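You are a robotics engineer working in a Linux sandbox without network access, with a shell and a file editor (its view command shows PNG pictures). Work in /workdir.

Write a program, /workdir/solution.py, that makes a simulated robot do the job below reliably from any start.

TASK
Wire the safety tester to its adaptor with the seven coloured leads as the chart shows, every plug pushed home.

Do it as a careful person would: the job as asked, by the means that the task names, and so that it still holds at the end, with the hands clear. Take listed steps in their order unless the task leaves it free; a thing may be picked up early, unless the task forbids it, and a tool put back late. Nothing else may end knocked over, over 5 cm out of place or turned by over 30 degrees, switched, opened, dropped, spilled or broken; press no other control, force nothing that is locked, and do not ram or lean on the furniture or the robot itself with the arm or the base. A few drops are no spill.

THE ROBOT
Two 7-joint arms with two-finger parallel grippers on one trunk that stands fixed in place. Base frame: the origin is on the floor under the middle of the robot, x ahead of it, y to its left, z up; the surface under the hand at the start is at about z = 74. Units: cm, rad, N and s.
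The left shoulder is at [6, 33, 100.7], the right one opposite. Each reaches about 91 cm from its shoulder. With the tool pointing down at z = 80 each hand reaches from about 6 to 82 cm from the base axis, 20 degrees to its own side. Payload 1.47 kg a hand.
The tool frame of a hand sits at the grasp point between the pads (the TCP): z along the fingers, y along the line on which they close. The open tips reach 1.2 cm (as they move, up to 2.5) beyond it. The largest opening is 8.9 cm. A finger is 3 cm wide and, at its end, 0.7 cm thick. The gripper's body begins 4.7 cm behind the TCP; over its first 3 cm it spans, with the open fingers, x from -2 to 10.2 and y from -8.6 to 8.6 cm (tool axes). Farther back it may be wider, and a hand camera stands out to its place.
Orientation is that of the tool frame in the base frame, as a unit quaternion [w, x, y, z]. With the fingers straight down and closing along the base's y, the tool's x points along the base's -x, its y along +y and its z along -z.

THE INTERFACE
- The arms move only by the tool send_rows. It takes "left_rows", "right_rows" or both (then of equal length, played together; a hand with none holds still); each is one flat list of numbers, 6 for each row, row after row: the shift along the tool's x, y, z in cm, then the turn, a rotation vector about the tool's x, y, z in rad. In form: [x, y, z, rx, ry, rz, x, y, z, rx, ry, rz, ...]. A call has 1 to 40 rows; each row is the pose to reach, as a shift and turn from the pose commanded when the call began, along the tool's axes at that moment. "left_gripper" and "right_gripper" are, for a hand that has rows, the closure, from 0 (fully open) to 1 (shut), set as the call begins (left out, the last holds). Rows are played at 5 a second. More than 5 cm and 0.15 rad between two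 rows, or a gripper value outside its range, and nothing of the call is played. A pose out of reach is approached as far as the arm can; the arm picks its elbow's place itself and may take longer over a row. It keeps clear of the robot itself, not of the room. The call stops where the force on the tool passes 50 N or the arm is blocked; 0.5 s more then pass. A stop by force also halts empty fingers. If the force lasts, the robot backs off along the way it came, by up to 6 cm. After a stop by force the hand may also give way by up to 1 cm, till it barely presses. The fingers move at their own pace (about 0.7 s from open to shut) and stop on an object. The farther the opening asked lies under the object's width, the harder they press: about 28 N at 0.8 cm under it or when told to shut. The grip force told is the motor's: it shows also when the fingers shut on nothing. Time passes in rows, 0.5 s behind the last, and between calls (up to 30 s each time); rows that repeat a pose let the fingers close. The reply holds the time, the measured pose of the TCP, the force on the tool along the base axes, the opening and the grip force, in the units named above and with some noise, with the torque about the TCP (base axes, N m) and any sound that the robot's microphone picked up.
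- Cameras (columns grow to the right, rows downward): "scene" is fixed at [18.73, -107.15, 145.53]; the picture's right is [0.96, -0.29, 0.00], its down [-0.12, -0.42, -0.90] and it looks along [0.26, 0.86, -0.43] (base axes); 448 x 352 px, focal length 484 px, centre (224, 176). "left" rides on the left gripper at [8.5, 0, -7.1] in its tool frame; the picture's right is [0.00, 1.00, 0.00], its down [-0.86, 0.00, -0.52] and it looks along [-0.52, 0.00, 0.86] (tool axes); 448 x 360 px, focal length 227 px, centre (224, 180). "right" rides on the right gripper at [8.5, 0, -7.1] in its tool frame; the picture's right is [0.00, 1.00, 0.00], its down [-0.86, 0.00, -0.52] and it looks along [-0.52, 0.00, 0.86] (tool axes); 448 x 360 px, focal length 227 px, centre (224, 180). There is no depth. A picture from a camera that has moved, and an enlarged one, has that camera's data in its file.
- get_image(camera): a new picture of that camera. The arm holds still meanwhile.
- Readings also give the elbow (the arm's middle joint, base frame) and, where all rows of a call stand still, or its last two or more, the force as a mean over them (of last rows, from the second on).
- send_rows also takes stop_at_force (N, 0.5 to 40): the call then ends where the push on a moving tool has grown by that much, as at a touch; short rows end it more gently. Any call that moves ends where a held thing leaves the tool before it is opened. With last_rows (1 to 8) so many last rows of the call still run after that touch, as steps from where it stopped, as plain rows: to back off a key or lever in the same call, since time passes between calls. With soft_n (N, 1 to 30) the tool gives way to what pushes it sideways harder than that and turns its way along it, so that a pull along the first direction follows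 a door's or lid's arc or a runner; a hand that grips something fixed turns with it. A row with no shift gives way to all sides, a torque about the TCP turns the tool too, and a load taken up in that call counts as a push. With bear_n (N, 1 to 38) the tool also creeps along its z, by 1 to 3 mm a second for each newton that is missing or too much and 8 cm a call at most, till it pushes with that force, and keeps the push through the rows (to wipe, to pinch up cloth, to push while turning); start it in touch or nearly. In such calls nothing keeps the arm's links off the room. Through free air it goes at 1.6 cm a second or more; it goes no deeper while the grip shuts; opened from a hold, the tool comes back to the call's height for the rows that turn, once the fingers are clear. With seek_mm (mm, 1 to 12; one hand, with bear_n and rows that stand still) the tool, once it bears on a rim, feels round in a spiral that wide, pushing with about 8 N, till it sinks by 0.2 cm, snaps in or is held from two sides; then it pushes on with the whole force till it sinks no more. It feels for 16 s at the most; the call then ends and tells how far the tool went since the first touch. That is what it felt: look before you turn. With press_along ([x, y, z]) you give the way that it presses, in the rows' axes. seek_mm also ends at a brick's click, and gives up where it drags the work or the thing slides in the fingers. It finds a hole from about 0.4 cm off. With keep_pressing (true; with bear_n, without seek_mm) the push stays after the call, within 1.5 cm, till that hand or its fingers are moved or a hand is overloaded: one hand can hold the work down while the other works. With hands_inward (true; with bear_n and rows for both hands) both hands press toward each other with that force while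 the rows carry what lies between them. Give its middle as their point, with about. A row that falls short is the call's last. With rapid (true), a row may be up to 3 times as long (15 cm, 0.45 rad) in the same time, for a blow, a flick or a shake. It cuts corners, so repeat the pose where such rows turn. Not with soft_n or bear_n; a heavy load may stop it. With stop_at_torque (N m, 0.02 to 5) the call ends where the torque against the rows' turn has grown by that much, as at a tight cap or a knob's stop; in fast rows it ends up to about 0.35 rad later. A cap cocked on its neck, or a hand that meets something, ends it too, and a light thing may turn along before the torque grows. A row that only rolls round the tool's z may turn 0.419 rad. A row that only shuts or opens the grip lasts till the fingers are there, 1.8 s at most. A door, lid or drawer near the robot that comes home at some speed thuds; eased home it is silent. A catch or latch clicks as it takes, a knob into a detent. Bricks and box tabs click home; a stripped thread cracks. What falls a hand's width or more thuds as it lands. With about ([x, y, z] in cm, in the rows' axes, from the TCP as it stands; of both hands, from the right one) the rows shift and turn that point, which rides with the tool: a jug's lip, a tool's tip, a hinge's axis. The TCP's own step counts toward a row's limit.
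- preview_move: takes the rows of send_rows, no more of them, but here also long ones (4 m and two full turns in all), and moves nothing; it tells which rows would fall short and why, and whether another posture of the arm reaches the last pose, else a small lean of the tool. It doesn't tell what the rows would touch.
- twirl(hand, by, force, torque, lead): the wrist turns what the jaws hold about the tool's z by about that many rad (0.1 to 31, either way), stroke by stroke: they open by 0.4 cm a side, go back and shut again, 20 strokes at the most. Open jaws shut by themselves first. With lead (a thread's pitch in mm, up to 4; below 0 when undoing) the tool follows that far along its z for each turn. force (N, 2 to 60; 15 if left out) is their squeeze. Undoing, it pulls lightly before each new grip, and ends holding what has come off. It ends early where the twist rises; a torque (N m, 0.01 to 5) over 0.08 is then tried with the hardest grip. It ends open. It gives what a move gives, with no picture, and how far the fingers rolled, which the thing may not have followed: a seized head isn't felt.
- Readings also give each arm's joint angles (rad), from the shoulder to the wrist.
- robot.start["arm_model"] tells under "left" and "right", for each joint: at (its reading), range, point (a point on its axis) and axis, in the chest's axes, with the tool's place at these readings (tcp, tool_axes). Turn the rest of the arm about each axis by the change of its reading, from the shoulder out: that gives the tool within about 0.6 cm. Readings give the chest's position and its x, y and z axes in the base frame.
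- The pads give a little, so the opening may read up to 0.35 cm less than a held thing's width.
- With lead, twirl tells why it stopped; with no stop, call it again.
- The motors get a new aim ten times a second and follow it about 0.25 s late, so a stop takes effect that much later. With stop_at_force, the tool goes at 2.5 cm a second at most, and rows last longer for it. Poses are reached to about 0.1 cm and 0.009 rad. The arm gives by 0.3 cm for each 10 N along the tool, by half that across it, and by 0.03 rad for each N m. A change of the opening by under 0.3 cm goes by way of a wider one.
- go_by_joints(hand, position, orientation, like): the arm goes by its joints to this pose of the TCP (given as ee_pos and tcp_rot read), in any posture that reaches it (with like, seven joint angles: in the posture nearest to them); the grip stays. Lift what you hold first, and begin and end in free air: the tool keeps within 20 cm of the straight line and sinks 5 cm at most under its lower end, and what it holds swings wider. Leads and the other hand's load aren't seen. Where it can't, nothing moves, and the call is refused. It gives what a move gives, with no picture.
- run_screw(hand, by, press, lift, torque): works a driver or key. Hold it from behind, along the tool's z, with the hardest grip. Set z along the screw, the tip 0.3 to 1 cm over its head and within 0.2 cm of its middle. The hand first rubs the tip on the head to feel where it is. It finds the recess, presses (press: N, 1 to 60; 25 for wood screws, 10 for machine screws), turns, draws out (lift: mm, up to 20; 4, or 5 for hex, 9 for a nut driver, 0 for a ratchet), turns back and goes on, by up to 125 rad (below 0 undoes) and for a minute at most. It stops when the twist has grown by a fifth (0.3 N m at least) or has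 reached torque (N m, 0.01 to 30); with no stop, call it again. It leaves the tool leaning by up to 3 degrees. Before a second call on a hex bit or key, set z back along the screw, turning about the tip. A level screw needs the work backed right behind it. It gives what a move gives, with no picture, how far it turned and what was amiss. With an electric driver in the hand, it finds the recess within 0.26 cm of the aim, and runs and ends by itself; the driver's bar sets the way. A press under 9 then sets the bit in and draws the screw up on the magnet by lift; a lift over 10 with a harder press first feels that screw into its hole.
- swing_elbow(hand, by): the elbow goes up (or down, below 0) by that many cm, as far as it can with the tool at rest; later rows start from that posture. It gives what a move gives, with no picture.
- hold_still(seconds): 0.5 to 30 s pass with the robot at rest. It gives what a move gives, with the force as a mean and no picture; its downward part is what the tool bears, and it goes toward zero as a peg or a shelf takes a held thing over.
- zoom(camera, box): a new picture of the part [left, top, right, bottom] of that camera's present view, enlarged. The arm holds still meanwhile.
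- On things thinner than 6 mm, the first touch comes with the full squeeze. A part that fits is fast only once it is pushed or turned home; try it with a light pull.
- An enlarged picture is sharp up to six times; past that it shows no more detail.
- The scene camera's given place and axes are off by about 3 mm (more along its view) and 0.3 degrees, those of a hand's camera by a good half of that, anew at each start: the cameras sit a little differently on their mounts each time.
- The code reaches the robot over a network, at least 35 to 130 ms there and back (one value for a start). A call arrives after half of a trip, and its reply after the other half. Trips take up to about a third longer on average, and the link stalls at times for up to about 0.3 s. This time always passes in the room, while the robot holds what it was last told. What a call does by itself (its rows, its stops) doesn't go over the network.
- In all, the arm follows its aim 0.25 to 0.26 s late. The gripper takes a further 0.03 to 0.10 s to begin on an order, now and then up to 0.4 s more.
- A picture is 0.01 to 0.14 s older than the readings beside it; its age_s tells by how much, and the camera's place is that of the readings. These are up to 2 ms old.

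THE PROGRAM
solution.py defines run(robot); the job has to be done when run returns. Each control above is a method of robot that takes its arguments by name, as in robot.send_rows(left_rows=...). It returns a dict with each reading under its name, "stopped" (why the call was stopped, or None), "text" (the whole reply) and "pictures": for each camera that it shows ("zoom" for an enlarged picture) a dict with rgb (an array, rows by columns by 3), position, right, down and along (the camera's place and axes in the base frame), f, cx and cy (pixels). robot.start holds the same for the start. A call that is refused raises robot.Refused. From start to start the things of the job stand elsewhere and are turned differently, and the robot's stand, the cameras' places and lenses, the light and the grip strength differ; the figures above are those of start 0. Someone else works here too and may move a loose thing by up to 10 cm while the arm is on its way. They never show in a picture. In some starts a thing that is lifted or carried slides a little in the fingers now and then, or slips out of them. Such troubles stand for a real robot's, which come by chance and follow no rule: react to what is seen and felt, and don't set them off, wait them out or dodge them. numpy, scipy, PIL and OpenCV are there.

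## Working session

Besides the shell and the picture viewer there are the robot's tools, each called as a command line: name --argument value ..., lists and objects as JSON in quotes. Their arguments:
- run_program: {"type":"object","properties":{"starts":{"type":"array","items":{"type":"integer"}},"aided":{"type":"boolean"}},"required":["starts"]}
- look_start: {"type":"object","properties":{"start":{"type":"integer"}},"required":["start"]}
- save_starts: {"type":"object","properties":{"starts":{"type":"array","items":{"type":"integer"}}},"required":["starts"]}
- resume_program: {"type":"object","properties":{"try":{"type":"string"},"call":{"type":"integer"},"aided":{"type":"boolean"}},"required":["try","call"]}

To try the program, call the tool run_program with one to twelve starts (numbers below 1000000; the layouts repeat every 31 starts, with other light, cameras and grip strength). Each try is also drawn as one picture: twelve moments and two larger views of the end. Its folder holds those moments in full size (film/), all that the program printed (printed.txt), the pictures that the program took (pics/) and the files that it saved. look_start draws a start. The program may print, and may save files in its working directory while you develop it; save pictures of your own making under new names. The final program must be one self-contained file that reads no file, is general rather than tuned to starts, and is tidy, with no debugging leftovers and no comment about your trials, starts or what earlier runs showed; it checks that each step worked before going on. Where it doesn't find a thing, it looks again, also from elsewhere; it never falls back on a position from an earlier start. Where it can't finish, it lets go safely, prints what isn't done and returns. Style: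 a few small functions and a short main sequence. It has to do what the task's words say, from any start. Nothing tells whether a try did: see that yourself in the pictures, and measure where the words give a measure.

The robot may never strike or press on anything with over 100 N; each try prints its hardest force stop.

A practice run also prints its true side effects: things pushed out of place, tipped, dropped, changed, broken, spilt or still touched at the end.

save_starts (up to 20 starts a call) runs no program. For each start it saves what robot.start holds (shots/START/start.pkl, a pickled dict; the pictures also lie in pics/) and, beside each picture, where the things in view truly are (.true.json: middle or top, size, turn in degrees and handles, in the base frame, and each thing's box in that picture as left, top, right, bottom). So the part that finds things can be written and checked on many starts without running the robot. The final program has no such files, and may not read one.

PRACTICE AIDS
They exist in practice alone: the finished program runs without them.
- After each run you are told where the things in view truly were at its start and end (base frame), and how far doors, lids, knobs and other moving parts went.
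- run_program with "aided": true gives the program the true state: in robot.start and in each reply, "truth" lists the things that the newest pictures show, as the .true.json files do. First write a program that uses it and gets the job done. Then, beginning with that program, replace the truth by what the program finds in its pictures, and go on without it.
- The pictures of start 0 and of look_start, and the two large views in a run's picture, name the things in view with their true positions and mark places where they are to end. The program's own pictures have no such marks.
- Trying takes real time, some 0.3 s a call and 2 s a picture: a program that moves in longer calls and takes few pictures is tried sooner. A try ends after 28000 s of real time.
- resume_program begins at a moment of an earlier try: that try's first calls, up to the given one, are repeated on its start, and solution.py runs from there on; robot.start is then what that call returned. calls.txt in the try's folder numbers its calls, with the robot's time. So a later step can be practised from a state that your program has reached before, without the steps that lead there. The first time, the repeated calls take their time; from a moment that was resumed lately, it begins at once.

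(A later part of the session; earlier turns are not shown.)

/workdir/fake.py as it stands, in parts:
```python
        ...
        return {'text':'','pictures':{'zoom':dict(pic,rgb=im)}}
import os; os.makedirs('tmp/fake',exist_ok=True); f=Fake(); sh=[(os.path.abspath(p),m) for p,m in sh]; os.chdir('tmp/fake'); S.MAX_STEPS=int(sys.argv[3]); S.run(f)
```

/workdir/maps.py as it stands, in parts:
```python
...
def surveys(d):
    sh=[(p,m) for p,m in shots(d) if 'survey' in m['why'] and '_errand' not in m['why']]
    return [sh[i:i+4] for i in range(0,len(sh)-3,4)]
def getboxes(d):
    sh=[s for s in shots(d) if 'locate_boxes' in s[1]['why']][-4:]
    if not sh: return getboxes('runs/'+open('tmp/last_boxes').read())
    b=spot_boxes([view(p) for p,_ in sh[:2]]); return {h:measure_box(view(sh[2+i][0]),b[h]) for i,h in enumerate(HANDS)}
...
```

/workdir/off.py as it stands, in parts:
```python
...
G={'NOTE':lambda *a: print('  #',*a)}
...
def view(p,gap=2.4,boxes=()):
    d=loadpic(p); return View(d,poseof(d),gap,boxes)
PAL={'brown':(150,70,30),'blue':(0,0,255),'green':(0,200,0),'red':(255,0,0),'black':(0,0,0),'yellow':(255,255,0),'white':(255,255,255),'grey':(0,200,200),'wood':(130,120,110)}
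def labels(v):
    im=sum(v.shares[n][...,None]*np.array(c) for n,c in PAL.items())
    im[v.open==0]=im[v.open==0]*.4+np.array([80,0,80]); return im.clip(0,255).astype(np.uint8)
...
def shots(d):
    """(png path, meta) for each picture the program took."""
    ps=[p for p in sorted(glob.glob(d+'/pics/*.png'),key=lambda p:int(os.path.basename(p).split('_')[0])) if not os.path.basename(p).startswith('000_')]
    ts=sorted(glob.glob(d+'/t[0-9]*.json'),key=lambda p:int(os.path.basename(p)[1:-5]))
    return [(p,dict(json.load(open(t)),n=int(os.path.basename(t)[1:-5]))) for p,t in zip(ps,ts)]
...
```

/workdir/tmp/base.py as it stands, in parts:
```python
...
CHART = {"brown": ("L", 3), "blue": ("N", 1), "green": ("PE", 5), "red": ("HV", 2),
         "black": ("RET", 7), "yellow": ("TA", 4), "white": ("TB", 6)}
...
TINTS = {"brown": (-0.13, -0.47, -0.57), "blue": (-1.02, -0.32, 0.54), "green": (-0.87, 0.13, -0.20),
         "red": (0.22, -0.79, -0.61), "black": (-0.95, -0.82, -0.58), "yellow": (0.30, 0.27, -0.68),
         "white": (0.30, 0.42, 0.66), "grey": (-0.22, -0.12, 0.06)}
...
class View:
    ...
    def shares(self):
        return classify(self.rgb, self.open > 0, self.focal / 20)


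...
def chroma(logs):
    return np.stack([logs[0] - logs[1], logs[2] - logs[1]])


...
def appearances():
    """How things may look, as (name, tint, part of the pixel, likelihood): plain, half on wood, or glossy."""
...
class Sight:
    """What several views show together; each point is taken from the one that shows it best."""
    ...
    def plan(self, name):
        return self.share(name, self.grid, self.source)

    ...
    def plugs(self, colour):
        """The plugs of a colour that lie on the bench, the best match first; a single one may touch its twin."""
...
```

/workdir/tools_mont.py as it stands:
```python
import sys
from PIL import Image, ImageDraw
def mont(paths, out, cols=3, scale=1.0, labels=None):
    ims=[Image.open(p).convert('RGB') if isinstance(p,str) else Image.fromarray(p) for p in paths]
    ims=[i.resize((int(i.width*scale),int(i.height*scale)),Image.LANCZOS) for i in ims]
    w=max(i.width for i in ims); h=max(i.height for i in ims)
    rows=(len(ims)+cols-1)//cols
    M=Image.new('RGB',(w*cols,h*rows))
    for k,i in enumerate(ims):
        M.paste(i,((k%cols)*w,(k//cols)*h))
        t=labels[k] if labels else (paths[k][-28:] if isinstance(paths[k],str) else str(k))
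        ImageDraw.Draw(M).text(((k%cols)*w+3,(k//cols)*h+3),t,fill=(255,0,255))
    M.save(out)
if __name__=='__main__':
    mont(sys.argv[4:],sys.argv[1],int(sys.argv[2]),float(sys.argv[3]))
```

View /workdir/tmp/a.png

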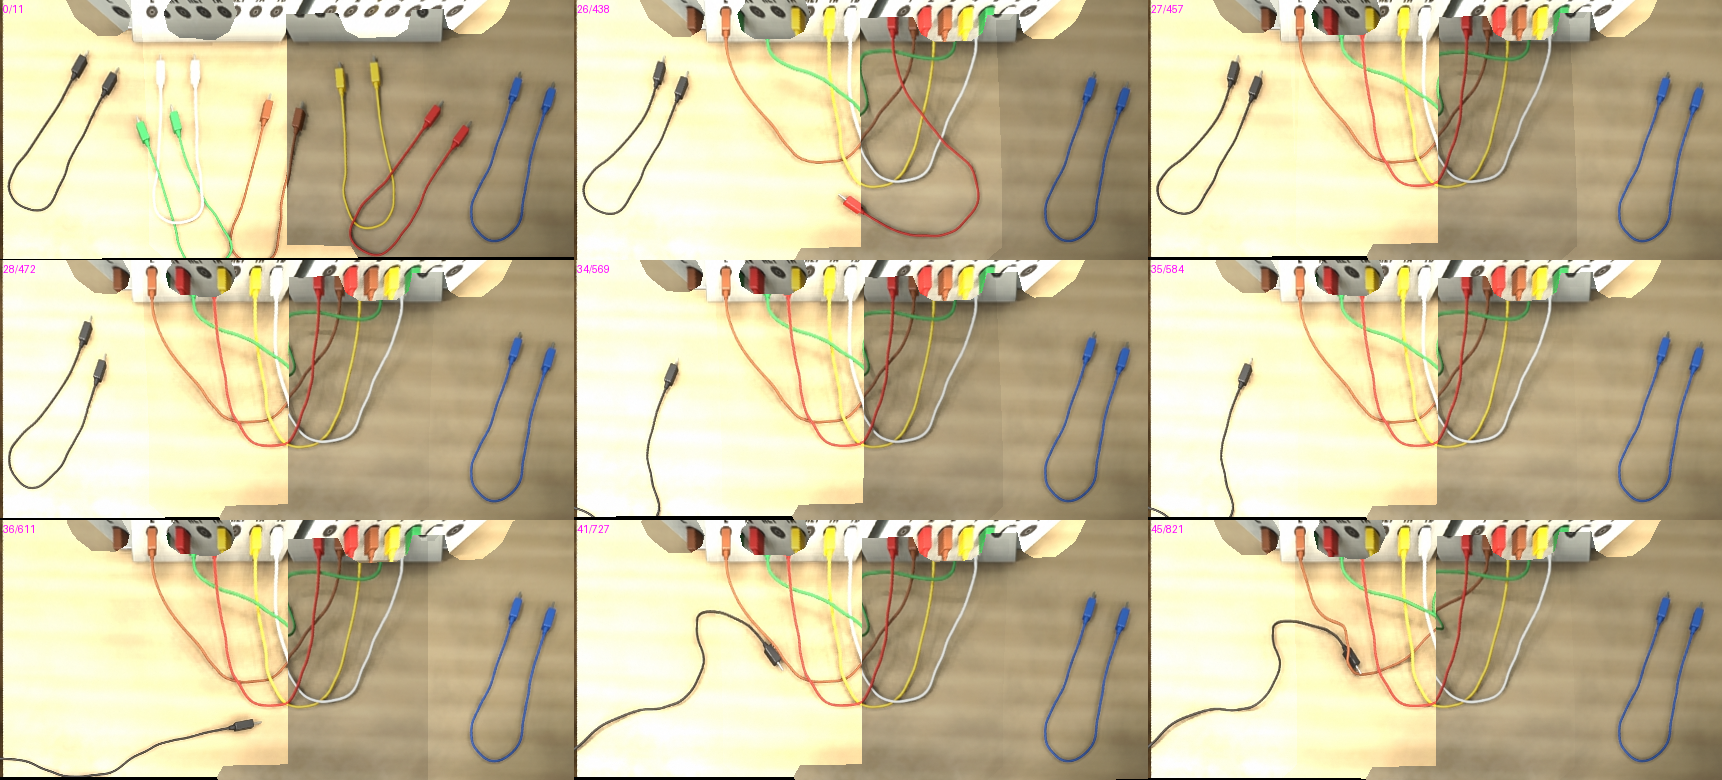

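```bash
cd /workdir && cat > satstat.py <<'EOF'
from off import *
rows=[]
for d in sorted(sum([glob.glob('runs/%s_start*'%b) for b in ('020','021','022','025','026','027','028')],[])):
    sh=[(p,m) for p,m in shots(d) if 'survey' in m['why']][:4]
    for p,m in sh[1::2]:
        im=np.array(Image.open(p).convert('RGB'))[60:250]
        rows.append((np.median(im.reshape(-1,3),0).tolist(),d[5:],m['hand']))
rows.sort(key=lambda r:sum(r[0]))
for r in rows[:6]+rows[-14:]: print(r)
print(len(rows))
EOF
python3 satstat.py; python3 - <<'EOF'
from off import *
from tools_mont import mont
sh={m['n']:(p,m) for p,m in shots('runs/028_start107')}
ims=[];lab=[]
for n in (473,474,477,553,570,571):
    k=max(x for x in sh if x<=n); v=view(sh[k][0]); ims+= [v.rgb.astype(np.uint8),labels(v)]; lab+=[str(k),'leads %.2f'%np.median(v.shares['leads'])]
mont(ims,'tmp/a.png',4,.9,lab)
EOF
```

```text
([146.0, 128.0, 94.0], '025_start72', 'left')
([151.0, 131.0, 96.0], '025_start72', 'right')
([152.0, 132.0, 102.0], '026_start77', 'right')
([155.0, 136.0, 98.0], '022_start2', 'right')
([152.0, 136.0, 106.0], '028_start110', 'right')
([155.0, 138.0, 106.0], '028_start114', 'right')
([204.0, 189.0, 158.0], '028_start104', 'left')
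([205.0, 186.0, 161.0], '025_start68', 'left')
([223.0, 193.0, 145.0], '022_start27', 'right')
([218.0, 194.0, 150.0], '025_start70', 'left')
([221.0, 192.0, 154.0], '027_start95', 'left')
([217.0, 197.0, 153.0], '028_start111', 'left')
([223.0, 195.0, 155.0], '025_start62', 'left')
([224.0, 197.0, 158.0], '025_start64', 'left')
([222.0, 198.0, 160.0], '022_start22', 'left')
([228.0, 194.0, 161.0], '022_start14', 'left')
([228.0, 199.0, 157.0], '027_start91', 'left')
([221.0, 202.0, 166.0], '026_start80', 'right')
([254.0, 220.0, 167.0], '027_start94', 'left')
([254.0, 255.0, 214.0], '028_start107', 'left')
120
```

View /workdir/tmp/a.png

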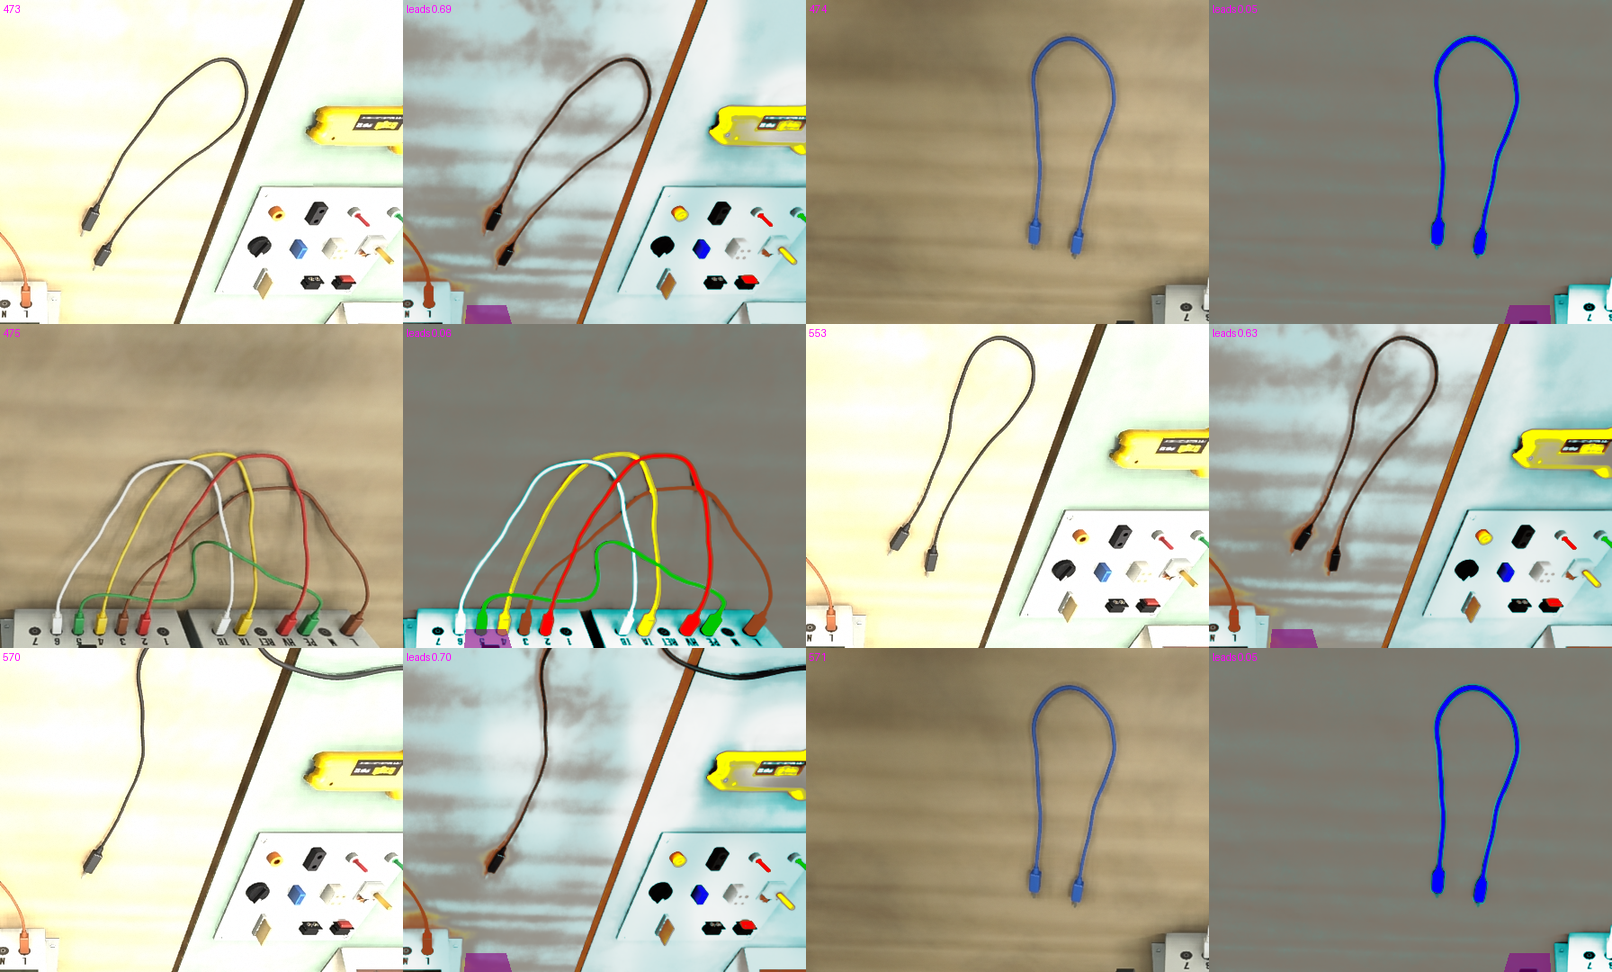

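save_starts --starts '[1000,1001,1002,1003,1004,1005,1006,1007,1008,1009,1010,1011,1012,1013,1014,1015,1016,1017,1018,1019]'

```text
shots/1000: start.pkl, pics/000_scene.true.json, pics/000_right.true.json, pics/000_left.true.json
shots/1001: start.pkl, pics/000_scene.true.json, pics/000_right.true.json, pics/000_left.true.json
shots/1002: start.pkl, pics/000_scene.true.json, pics/000_right.true.json, pics/000_left.true.json
shots/1003: start.pkl, pics/000_scene.true.json, pics/000_right.true.json, pics/000_left.true.json
shots/1004: start.pkl, pics/000_scene.true.json, pics/000_right.true.json, pics/000_left.true.json
shots/1005: start.pkl, pics/000_scene.true.json, pics/000_right.true.json, pics/000_left.true.json
shots/1006: start.pkl, pics/000_scene.true.json, pics/000_right.true.json, pics/000_left.true.json
shots/1007: start.pkl, pics/000_scene.true.json, pics/000_right.true.json, pics/000_left.true.json
shots/1008: start.pkl, pics/000_scene.true.json, pics/000_right.true.json, pics/000_left.true.json
shots/1009: start.pkl, pics/000_scene.true.json, pics/000_right.true.json, pics/000_left.true.json
shots/1010: start.pkl, pics/000_scene.true.json, pics/000_right.true.json, pics/000_left.true.json
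shots/1011: start.pkl, pics/000_scene.true.json, pics/000_right.true.json, pics/000_left.true.json
shots/1012: start.pkl, pics/000_scene.true.json, pics/000_right.true.json, pics/000_left.true.json
shots/1013: start.pkl, pics/000_scene.true.json, pics/000_right.true.json, pics/000_left.true.json
shots/1014: start.pkl, pics/000_scene.true.json, pics/000_right.true.json, pics/000_left.true.json
shots/1015: start.pkl, pics/000_scene.true.json, pics/000_right.true.json, pics/000_left.true.json
shots/1016: start.pkl, pics/000_scene.true.json, pics/000_right.true.json, pics/000_left.true.json
shots/1017: start.pkl, pics/000_scene.true.json, pics/000_right.true.json, pics/000_left.true.json
shots/1018: start.pkl, pics/000_scene.true.json, pics/000_right.true.json, pics/000_left.true.json
shots/1019: start.pkl, pics/000_scene.true.json, pics/000_right.true.json, pics/000_left.true.json
```

```bash
cd /workdir && ls shots | tr '\n' ' '; ls shots/1000 shots/1000/pics
```

```text
0 1 10 1000 1001 1002 1003 1004 1005 1006 1007 1008 1009 1010 1011 1012 1013 1014 1015 1016 1017 1018 1019 11 12 13 14 15 16 17 18 19 2 20 21 22 23 24 25 26 27 28 29 3 30 31 32 33 34 35 36 37 38 39 4 5 6 7 8 9 shots/1000:
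pics
start.pkl

shots/1000/pics:
000_left.json
000_left.png
000_left.true.json
000_right.json
000_right.png
000_right.true.json
000_scene.json
000_scene.png
000_scene.true.json
```

```bash
cd /workdir && cat > expo.py <<'EOF'
import glob,numpy as np
from PIL import Image
from tools_mont import mont
rows=[]
for d in glob.glob('shots/*')+glob.glob('runs/02[0-28]_start*')+glob.glob('runs/02[567]_start*'):
    for h in ('left','right'):
        im=np.array(Image.open(d+'/pics/000_%s.png'%h).convert('RGB')); g=im.astype(float).mean(-1)
        rows.append((np.percentile(g,70),(im[...,0]>250).mean(),d,h,im))
rows.sort(key=lambda r:r[0])
print(len(rows),np.round(np.percentile([r[0] for r in rows],[0,1,5,25,50,75,95,99,100])))
for r in rows[:5]+rows[-12:]: print('%.0f %.2f %s %s'%r[:4])
S=rows[:4]+rows[-8:]
mont([r[4] for r in S],'tmp/a.png',4,.7,[r[2][-12:]+r[3] for r in S])
EOF
python3 expo.py
```

```text
Traceback (most recent call last):
  File "/workdir/expo.py", line 7, in <module>
    im=np.array(Image.open(d+'/pics/000_%s.png'%h).convert('RGB')); g=im.astype(float).mean(-1)
                ~~~~~~~~~~^^^^^^^^^^^^^^^^^^^^^^^^
FileNotFoundError: [Errno 2] No such file or directory: 'runs/021_start17/pics/000_left.png'
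```

View /workdir/tmp/a.png

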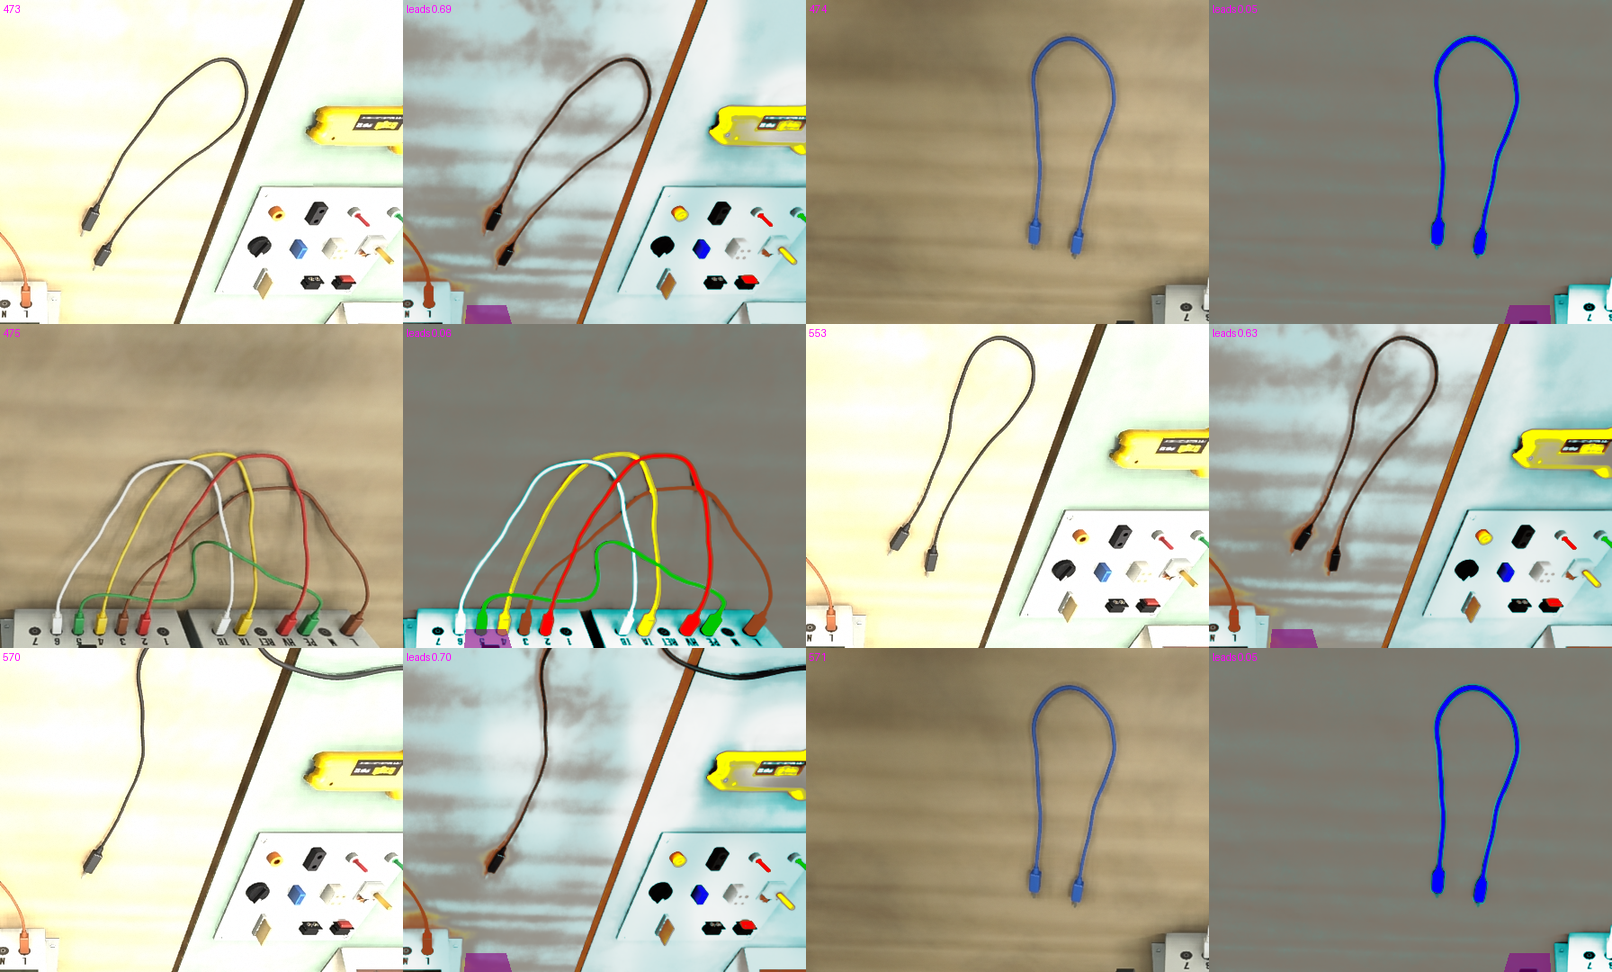

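```bash
cd /workdir && sed -i "s#glob.glob('runs/02\[0-28\]_start\*')#glob.glob('runs/02[28]_start*')#" expo.py && python3 expo.py
```

```text
240 [108. 116. 128. 140. 148. 160. 179. 197. 246.]
108 0.00 shots/1006 right
113 0.00 shots/1003 right
114 0.00 runs/025_start72 right
119 0.00 shots/32 right
123 0.00 shots/29 right
182 0.01 runs/025_start62 left
182 0.07 runs/028_start113 left
183 0.03 shots/31 left
187 0.08 runs/026_start80 right
187 0.02 shots/1015 left
189 0.11 shots/1004 left
190 0.06 runs/026_start80 left
192 0.10 shots/1 left
196 0.14 runs/027_start91 left
197 0.21 runs/027_start94 left
225 0.34 shots/3 left
246 0.59 runs/028_start107 left
```

View /workdir/tmp/a.png

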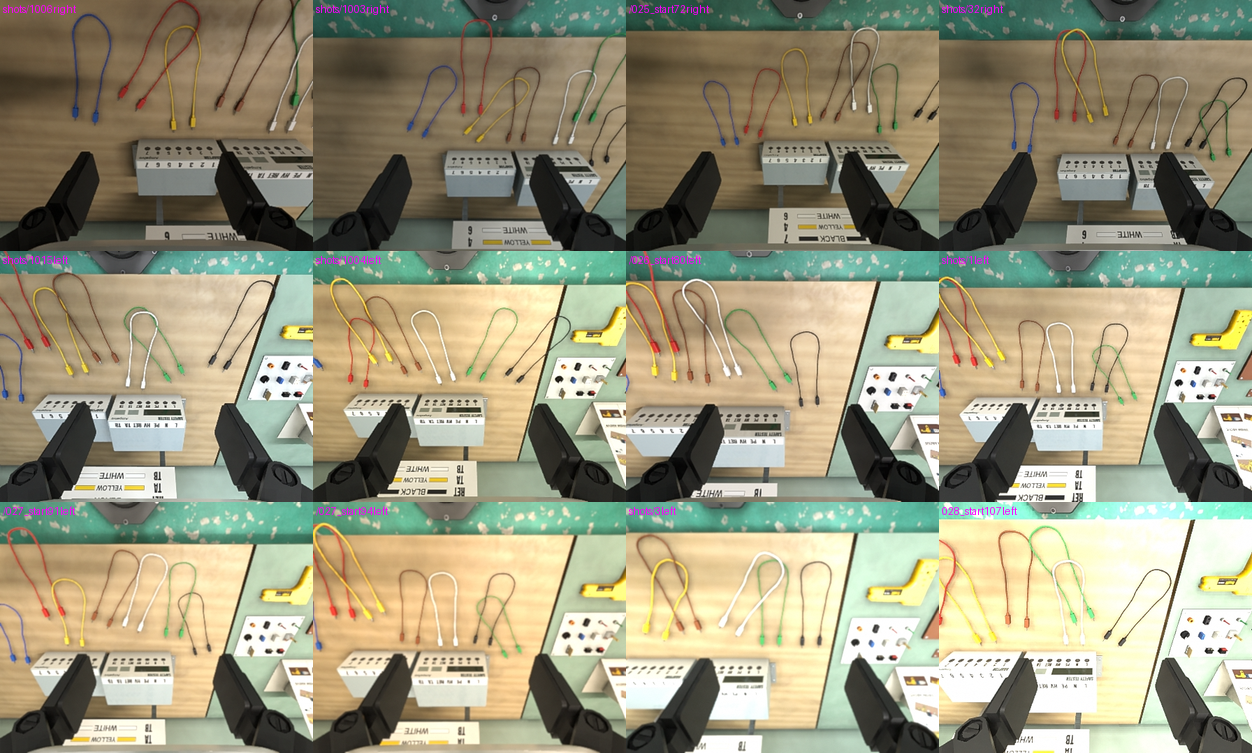

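```bash
cd /workdir && cat > newcls.py <<'EOF'
import numpy as np, cv2
import off
from off import chroma, appearances, TINTS, CHART
BURNT=np.log(252.)
def wood_colour(logs, usable, reach):
    red, green, blue = logs
    green = np.where(green > BURNT, np.maximum(green, blue + 0.28), green)
    red = np.where(red > BURNT, np.maximum(red, green + 0.15), red)
    logs = np.stack([red, green, blue])
    hue = chroma(logs)
    woody = usable & (np.abs(hue[0] - 0.15) < 0.15) & (np.abs(hue[1] + 0.28) < 0.17) & (green > 3.9) & (blue < BURNT)
    if woody.sum() > 100:
        woody &= np.linalg.norm(hue - np.median(hue[:, woody], 1)[:, None, None], axis=0) < 0.08
    def blurred(image):
        small = cv2.resize(image, None, fx=0.25, fy=0.25, interpolation=cv2.INTER_AREA)
        return cv2.resize(cv2.GaussianBlur(small, (0, 0), reach / 4), image.shape[::-1]) + 0.01 * image.mean()
    weight = woody.astype(np.float32) + 1e-6
    return np.stack([blurred(plane * weight) / blurred(weight) for plane in logs])
def classify(rgb, usable, reach):
    logs = np.moveaxis(np.log(cv2.GaussianBlur(rgb, (0, 0), 0.6) + 4), -1, 0).copy()
    wood = wood_colour(logs, usable, reach).astype(np.float32); burnt=logs>BURNT
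    shares = {name: 0.0 for name in (*TINTS, "wood")}
    for name, tint, part, likelihood in appearances():
        tint = tint.astype(np.float32)
        miss = logs - wood - tint[:, None, None]
        miss = np.where(burnt, np.maximum(miss, (miss * ~burnt).sum(0) / np.maximum((~burnt).sum(0), 1).astype(np.float32)), miss)
        light = miss.mean(0)
        shade = {"wood": 0.3, "white": 0.22, "grey": 0.2}.get(name, 0.4)
        spread = float(0.05 + 0.14 * np.linalg.norm(chroma(tint)) + 0.13 * tint.mean() ** 2)
        cost = np.maximum(-light / shade, light / 0.2) ** 2 + (chroma(miss) ** 2).sum(0) / spread ** 2
        odds = likelihood * (1 + cost / 12) ** -8
        shares[name] += odds * part
        shares["wood"] += odds * (1 - part)
    total = sum(shares.values())
    shares = {name: value / total for name, value in shares.items()}
    return {**shares, "leads": sum(shares[colour] for colour in CHART)}
EOF
cat > clscmp.py <<'EOF'
from off import *
import newcls,sys
from tools_mont import mont
old=G['classify']; ims=[];lab=[]
for a in sys.argv[1:]:
    r,ns=a.split(':'); sh={m['n']:(p,m) for p,m in shots('runs/'+r)}
    for n in map(int,ns.split(',')):
        k=max(x for x in sh if x<=n); v=view(sh[k][0],sh[k][1]['gap']); ims.append(v.rgb.astype(np.uint8)); lab.append('%s %d'%(r,k))
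        for f in (old,newcls.classify):
            G['classify']=f; v=view(sh[k][0],sh[k][1]['gap']); ims.append(labels(v)); lab.append('leads %.2f'%np.median(v.shares['leads']))
mont(ims,'tmp/a.png',6,.62,lab)
EOF
grep -n "camera': 'left'" runs/028_start107/log.txt | awk '{print $1, $NF}' | cut -d: -f2 | sed 's/complete>step>//' | grep -v survey | head -12; python3 clscmp.py 028_start107:11,12,16,21,47,52,472,477
```

```text
004 locate_boxes>ask
007 locate_boxes>ask
016 fetch>hover>inspect>ask
020 lete>step>fetch>deliver>take>inspect>ask
031 fetch>hover>inspect>ask
036 lete>step>fetch>deliver>take>inspect>ask
052 te>step>fetch>draw_out>hover>inspect>ask
066 fetch>hover>inspect>ask
072 lete>step>fetch>deliver>take>inspect>ask
083 te>step>fetch>draw_out>hover>inspect>ask
096 fetch>hover>inspect>ask
100 lete>step>fetch>deliver>take>inspect>ask
```

View /workdir/tmp/a.png

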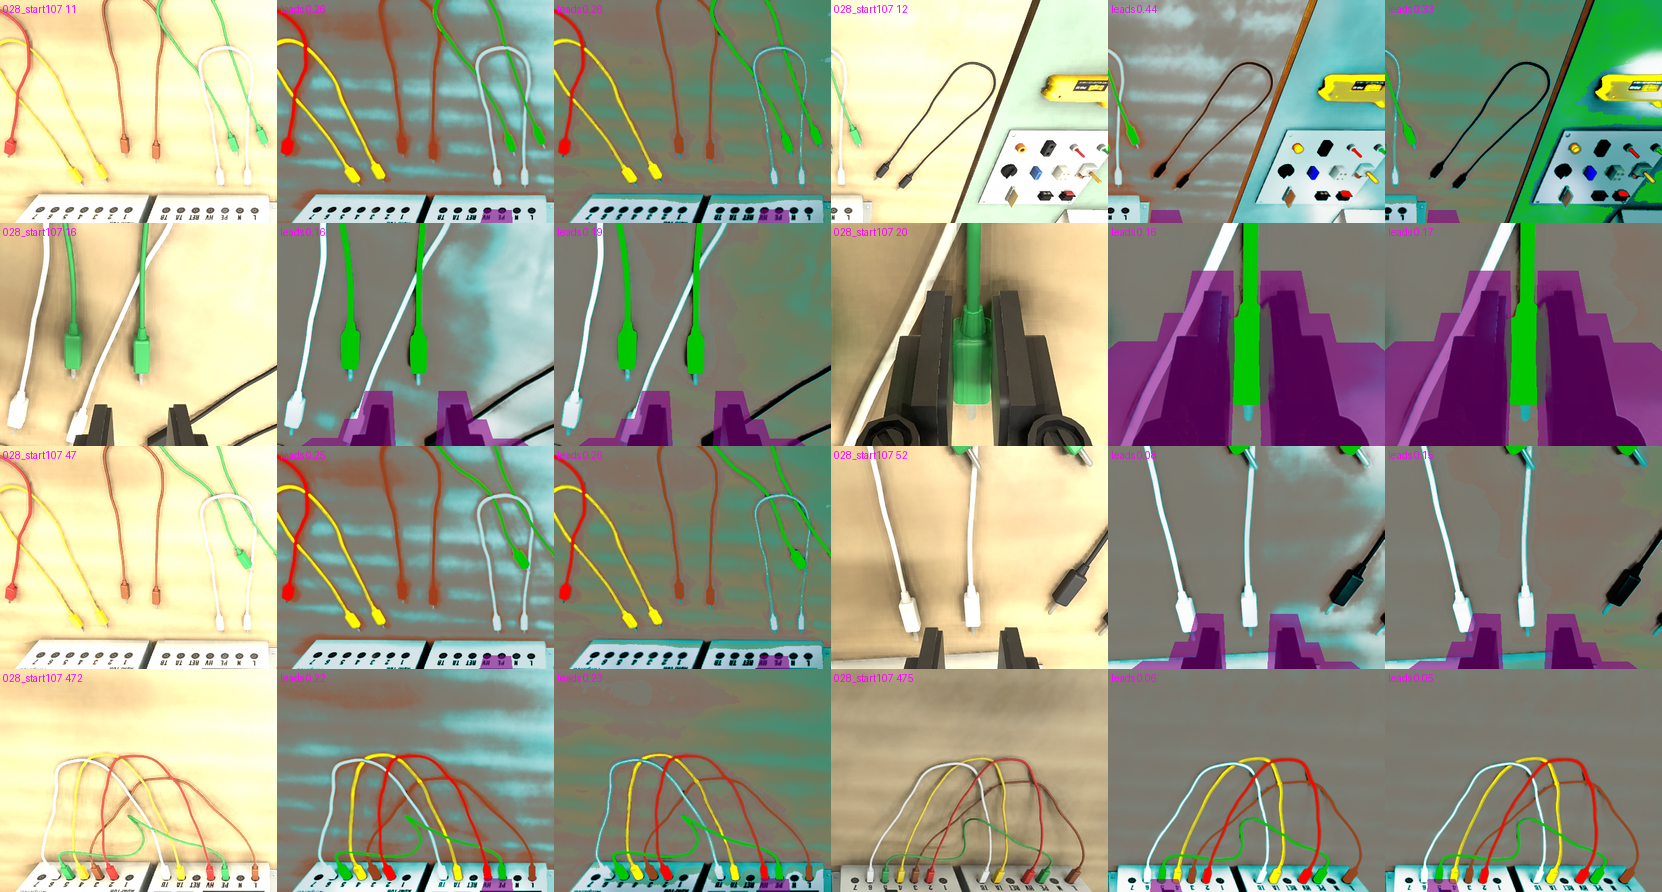

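```bash
cd /workdir && python3 - <<'EOF'
s=open('newcls.py').read()
i=s.index('def classify')
s=s[:i]+'''
import os
MODE=os.environ.get('MODE','a')
def classify(rgb, usable, reach):
    logs = np.moveaxis(np.log(cv2.GaussianBlur(rgb, (0, 0), 0.6) + 4), -1, 0).copy()
    wood = wood_colour(logs, usable, reach).astype(np.float32); burnt=logs>BURNT
    shares = {name: 0.0 for name in (*TINTS, "wood")}
    SAT=np.float32(np.log(259))
    for name, tint, part, likelihood in appearances():
        tint = tint.astype(np.float32)
        if name=='wood' or MODE=='b':
            miss = logs - wood - tint[:, None, None]
            miss = np.where(burnt, np.maximum(miss, (miss * ~burnt).sum(0) / np.maximum((~burnt).sum(0), 1).astype(np.float32)), miss)
            if name=='wood': likelihood=likelihood*(1+3*(burnt[1]&~burnt[2]))
        else:
            miss = logs - np.minimum(wood + tint[:, None, None], SAT)
        light = miss.mean(0)
        shade = {"wood": 0.3, "white": 0.22, "grey": 0.2}.get(name, 0.4)
        spread = float(0.05 + 0.14 * np.linalg.norm(chroma(tint)) + 0.13 * tint.mean() ** 2)
        cost = np.maximum(-light / shade, light / 0.2) ** 2 + (chroma(miss) ** 2).sum(0) / spread ** 2
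        odds = likelihood * (1 + cost / 12) ** -8
        if name=='wood': odds=odds*np.where(burnt[2],0.1,1)
        shares[name] += odds * part
        shares["wood"] += odds * (1 - part)
    total = sum(shares.values())
    shares = {name: value / total for name, value in shares.items()}
    return {**shares, "leads": sum(shares[colour] for colour in CHART)}
'''
open('newcls.py','w').write(s)
EOF
python3 clscmp.py 028_start107:11,12,16,553,47,52,472,570
```

```text
(no output)
```

View /workdir/tmp/a.png

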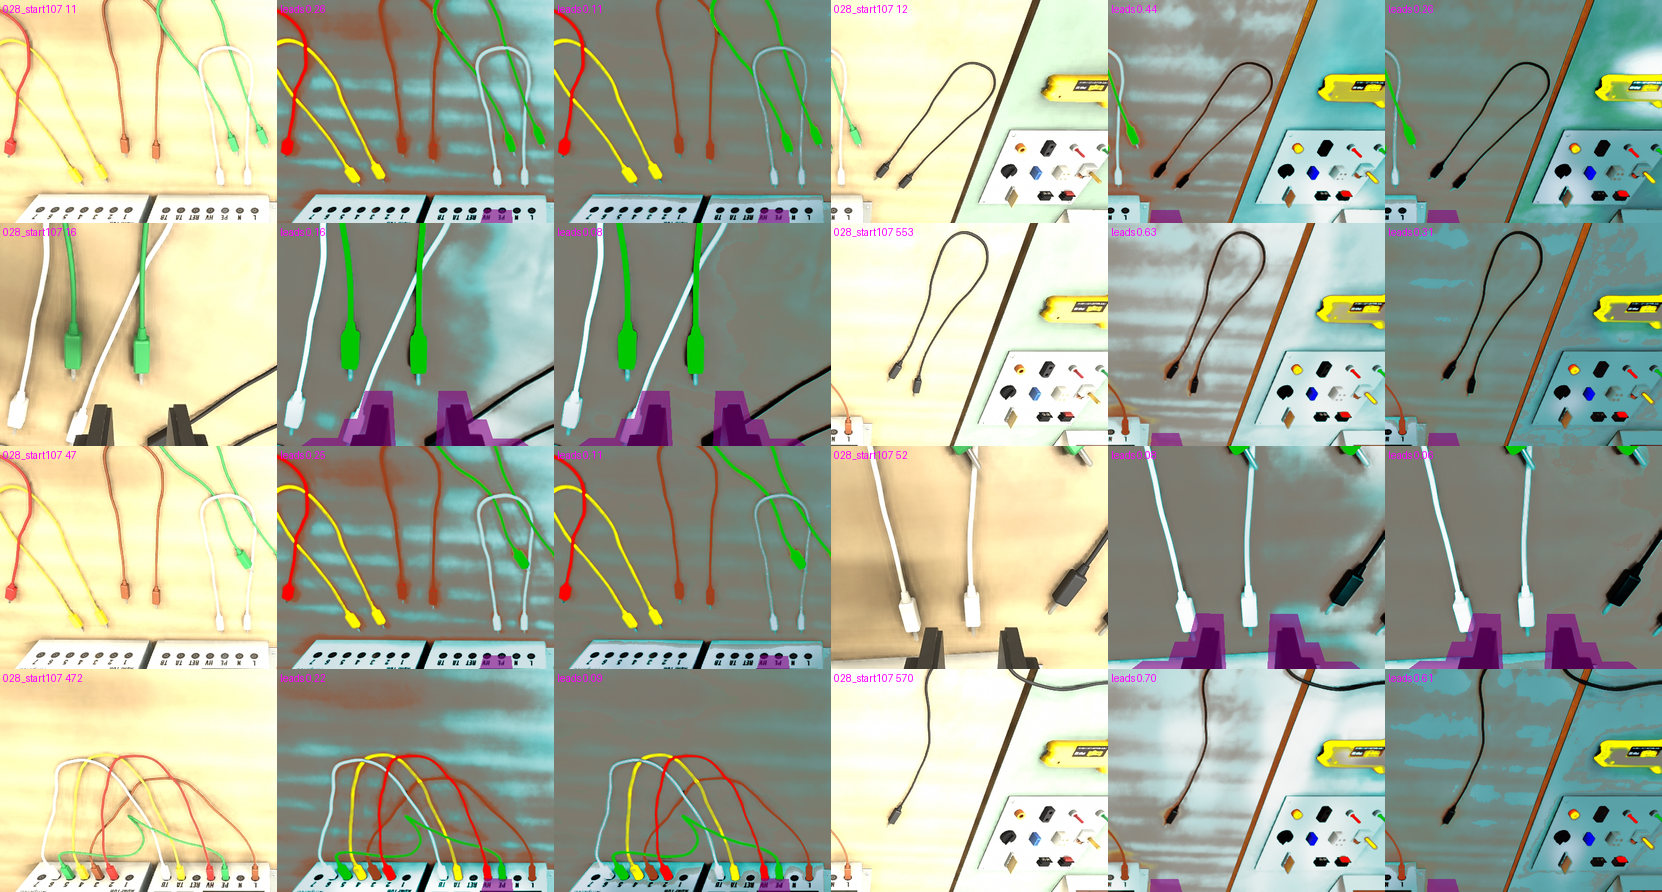

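```bash
cd /workdir && cat > newcls.py <<'EOF'
import numpy as np, cv2
from off import chroma, appearances, TINTS, CHART
BURNT=np.log(252.); SAT=np.float32(np.log(259))
def restored(logs):
    red, green, blue = logs
    green = np.where(green > BURNT, np.maximum(green, blue + 0.28), green)
    red = np.where(red > BURNT, np.maximum(red, green + 0.15), red)
    return np.stack([red, green, blue])
def make(est_restored=False,boost=0,censor=False,grey_off=False,skipblue=True):
  def wood_colour(logs, usable, reach):
    hue = chroma(restored(logs))
    woody = usable & (np.abs(hue[0] - 0.15) < 0.15) & (np.abs(hue[1] + 0.28) < 0.17) & (logs[1] > 3.9) & ((logs[2] < BURNT)|(not skipblue))
    if woody.sum() > 100:
        woody &= np.linalg.norm(hue - np.median(hue[:, woody], 1)[:, None, None], axis=0) < 0.08
    def blurred(image):
        small = cv2.resize(image, None, fx=0.25, fy=0.25, interpolation=cv2.INTER_AREA)
        return cv2.resize(cv2.GaussianBlur(small, (0, 0), reach / 4), image.shape[::-1]) + 0.01 * image.mean()
    weight = woody.astype(np.float32) + 1e-6
    return np.stack([blurred(plane * weight) / blurred(weight) for plane in (restored(logs) if est_restored else logs)]).astype(np.float32)
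  def classify(rgb, usable, reach):
    logs = np.moveaxis(np.log(cv2.GaussianBlur(rgb, (0, 0), 0.6) + 4), -1, 0).copy()
    wood = wood_colour(logs, usable, reach); burnt=logs>BURNT
    shares = {name: 0.0 for name in (*TINTS, "wood")}
    for name, tint, part, likelihood in appearances():
        tint = tint.astype(np.float32)
        miss = logs - np.minimum(wood + tint[:, None, None], SAT)
        if name=='wood':
            if censor: miss=restored(logs)-restored(np.minimum(wood,SAT))
            likelihood=likelihood*(1+boost*(burnt[1]&~burnt[2]))
        if grey_off and name!='white': likelihood=likelihood*np.where(burnt.all(0),0.1,1)
        light = miss.mean(0)
        shade = {"wood": 0.3, "white": 0.22, "grey": 0.2}.get(name, 0.4)
        spread = float(0.05 + 0.14 * np.linalg.norm(chroma(tint)) + 0.13 * tint.mean() ** 2)
        cost = np.maximum(-light / shade, light / 0.2) ** 2 + (chroma(miss) ** 2).sum(0) / spread ** 2
        odds = likelihood * (1 + cost / 12) ** -8
        shares[name] += odds * part
        shares["wood"] += odds * (1 - part)
    total = sum(shares.values())
    shares = {name: (value / total).astype(np.float32) for name, value in shares.items()}
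    return {**shares, "leads": sum(shares[colour] for colour in CHART)}
  return classify
VAR={'V5':make(),'V5b':make(boost=4),'V7':make(True,4,True,True),'V8':make(True,0,True,True),'V9':make(True,4,False,True)}
EOF
cat > clsnum.py <<'EOF'
from maps import *
import newcls
V={'old':G['classify'],**newcls.VAR}; ims=[];lab=[]
d='runs/028_start107'; b=getboxes(d); c=(b['left'].middle+b['right'].middle)/2; S=surveys(d)
for name,f in V.items():
    G['classify']=f
    for k in (0,3,33):
        vs=[view(p,2.4,b.values()) for p,_ in S[k]]; s=Sight(vs,(c[0]-46,c[1]-60),(c[0]+16,c[1]+56))
        print(name,k,' '.join('%s(%.0f,%.0f %.1f m%.2f)'%(p.colour[:3],*p.at[:2],p.yaw,p.match) for col in ('white','black','brown') for p in s.plugs(col)[:3] if p.at[1]>0))
        im=sum(s.plan(n)[...,None]*np.array(cc) for n,cc in PAL.items()); im[s.bench==0]=im[s.bench==0]*.5+np.array([100,0,100])
        ims.append(np.ascontiguousarray(im.clip(0,255).astype(np.uint8)[::-1,::-1][:,:330])); lab.append(name)
mont(ims,'tmp/a.png',6,.85,lab)
EOF
python3 clsnum.py
```

```text
old 0 whi(60,19 0.0 m0.59) whi(60,14 0.1 m0.40) bla(58,27 -0.5 m0.66) bla(61,31 -0.5 m0.61) bro(54,3 -0.2 m0.71)
old 3 whi(60,14 0.0 m0.60) whi(60,19 -0.0 m0.59) bla(58,27 -0.5 m0.59) bla(61,31 -0.5 m0.53) bro(54,3 -0.2 m0.72)
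old 33 whi(69,25 -3.1 m0.39) bla(54,28 -0.4 m0.51) bla(57,33 0.0 m0.48)
V5 0 whi(60,19 0.0 m0.55) whi(60,14 0.1 m0.40) bla(58,27 -0.5 m0.71) bla(61,31 -0.5 m0.64) bro(54,3 -0.2 m0.75)
V5 3 whi(60,14 0.0 m0.57) whi(60,19 -0.0 m0.55) bla(58,27 -0.5 m0.63) bla(61,31 -0.5 m0.57) bro(54,3 -0.2 m0.75)
V5 33 whi(69,24 -3.1 m0.38) bla(54,28 -0.4 m0.53) bla(57,33 0.0 m0.47)
V5b 0 whi(60,19 0.0 m0.55) whi(60,14 0.1 m0.40) bla(58,27 -0.5 m0.71) bla(61,31 -0.5 m0.64) bro(54,3 -0.2 m0.75)
V5b 3 whi(40,55 1.7 m0.65) whi(60,14 0.0 m0.57) whi(60,19 -0.0 m0.55) bla(58,50 2.4 m0.76) bla(53,55 3.1 m0.72) bla(58,27 -0.5 m0.63) bro(54,3 -0.2 m0.75)
V5b 33 bla(58,50 -0.9 m0.75) bla(54,28 -0.4 m0.53) bla(57,33 0.0 m0.48)
V7 0 whi(60,19 0.0 m0.45) whi(60,14 0.1 m0.40) bla(61,31 -0.5 m0.77) bla(59,27 -0.5 m0.77) bro(54,3 -0.2 m0.77)
V7 3 whi(60,14 0.0 m0.49) whi(60,19 -0.0 m0.47) whi(34,27 1.5 m0.44) bla(58,27 -0.5 m0.80) bla(61,31 -0.5 m0.76) bro(54,3 -0.2 m0.76)
V7 33 whi(39,23 -1.5 m0.44) whi(34,27 1.6 m0.42) bla(54,29 -0.4 m0.76) bla(57,33 0.0 m0.72)
V8 0 whi(60,19 0.0 m0.55) whi(60,14 0.0 m0.55) bla(61,31 -0.5 m0.77) bla(59,27 -0.5 m0.77) bro(54,3 -0.2 m0.77)
V8 3 whi(60,14 0.0 m0.56) whi(60,19 -0.0 m0.55) bro(54,3 -0.2 m0.76)
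V8 33 
V9 0 whi(60,14 0.0 m0.63) whi(60,19 0.0 m0.63) bla(58,27 -0.5 m0.80) bla(61,31 -0.5 m0.78) bro(54,3 -0.2 m0.77)
V9 3 whi(60,14 0.0 m0.64) whi(60,19 -0.0 m0.63) whi(34,27 1.5 m0.51) bla(58,27 -0.5 m0.78) bla(61,31 -0.5 m0.75) bro(54,3 -0.2 m0.76)
V9 33 whi(34,27 1.6 m0.52) whi(39,24 -1.5 m0.38) bla(54,29 -0.4 m0.75) bla(57,33 0.0 m0.71)
```

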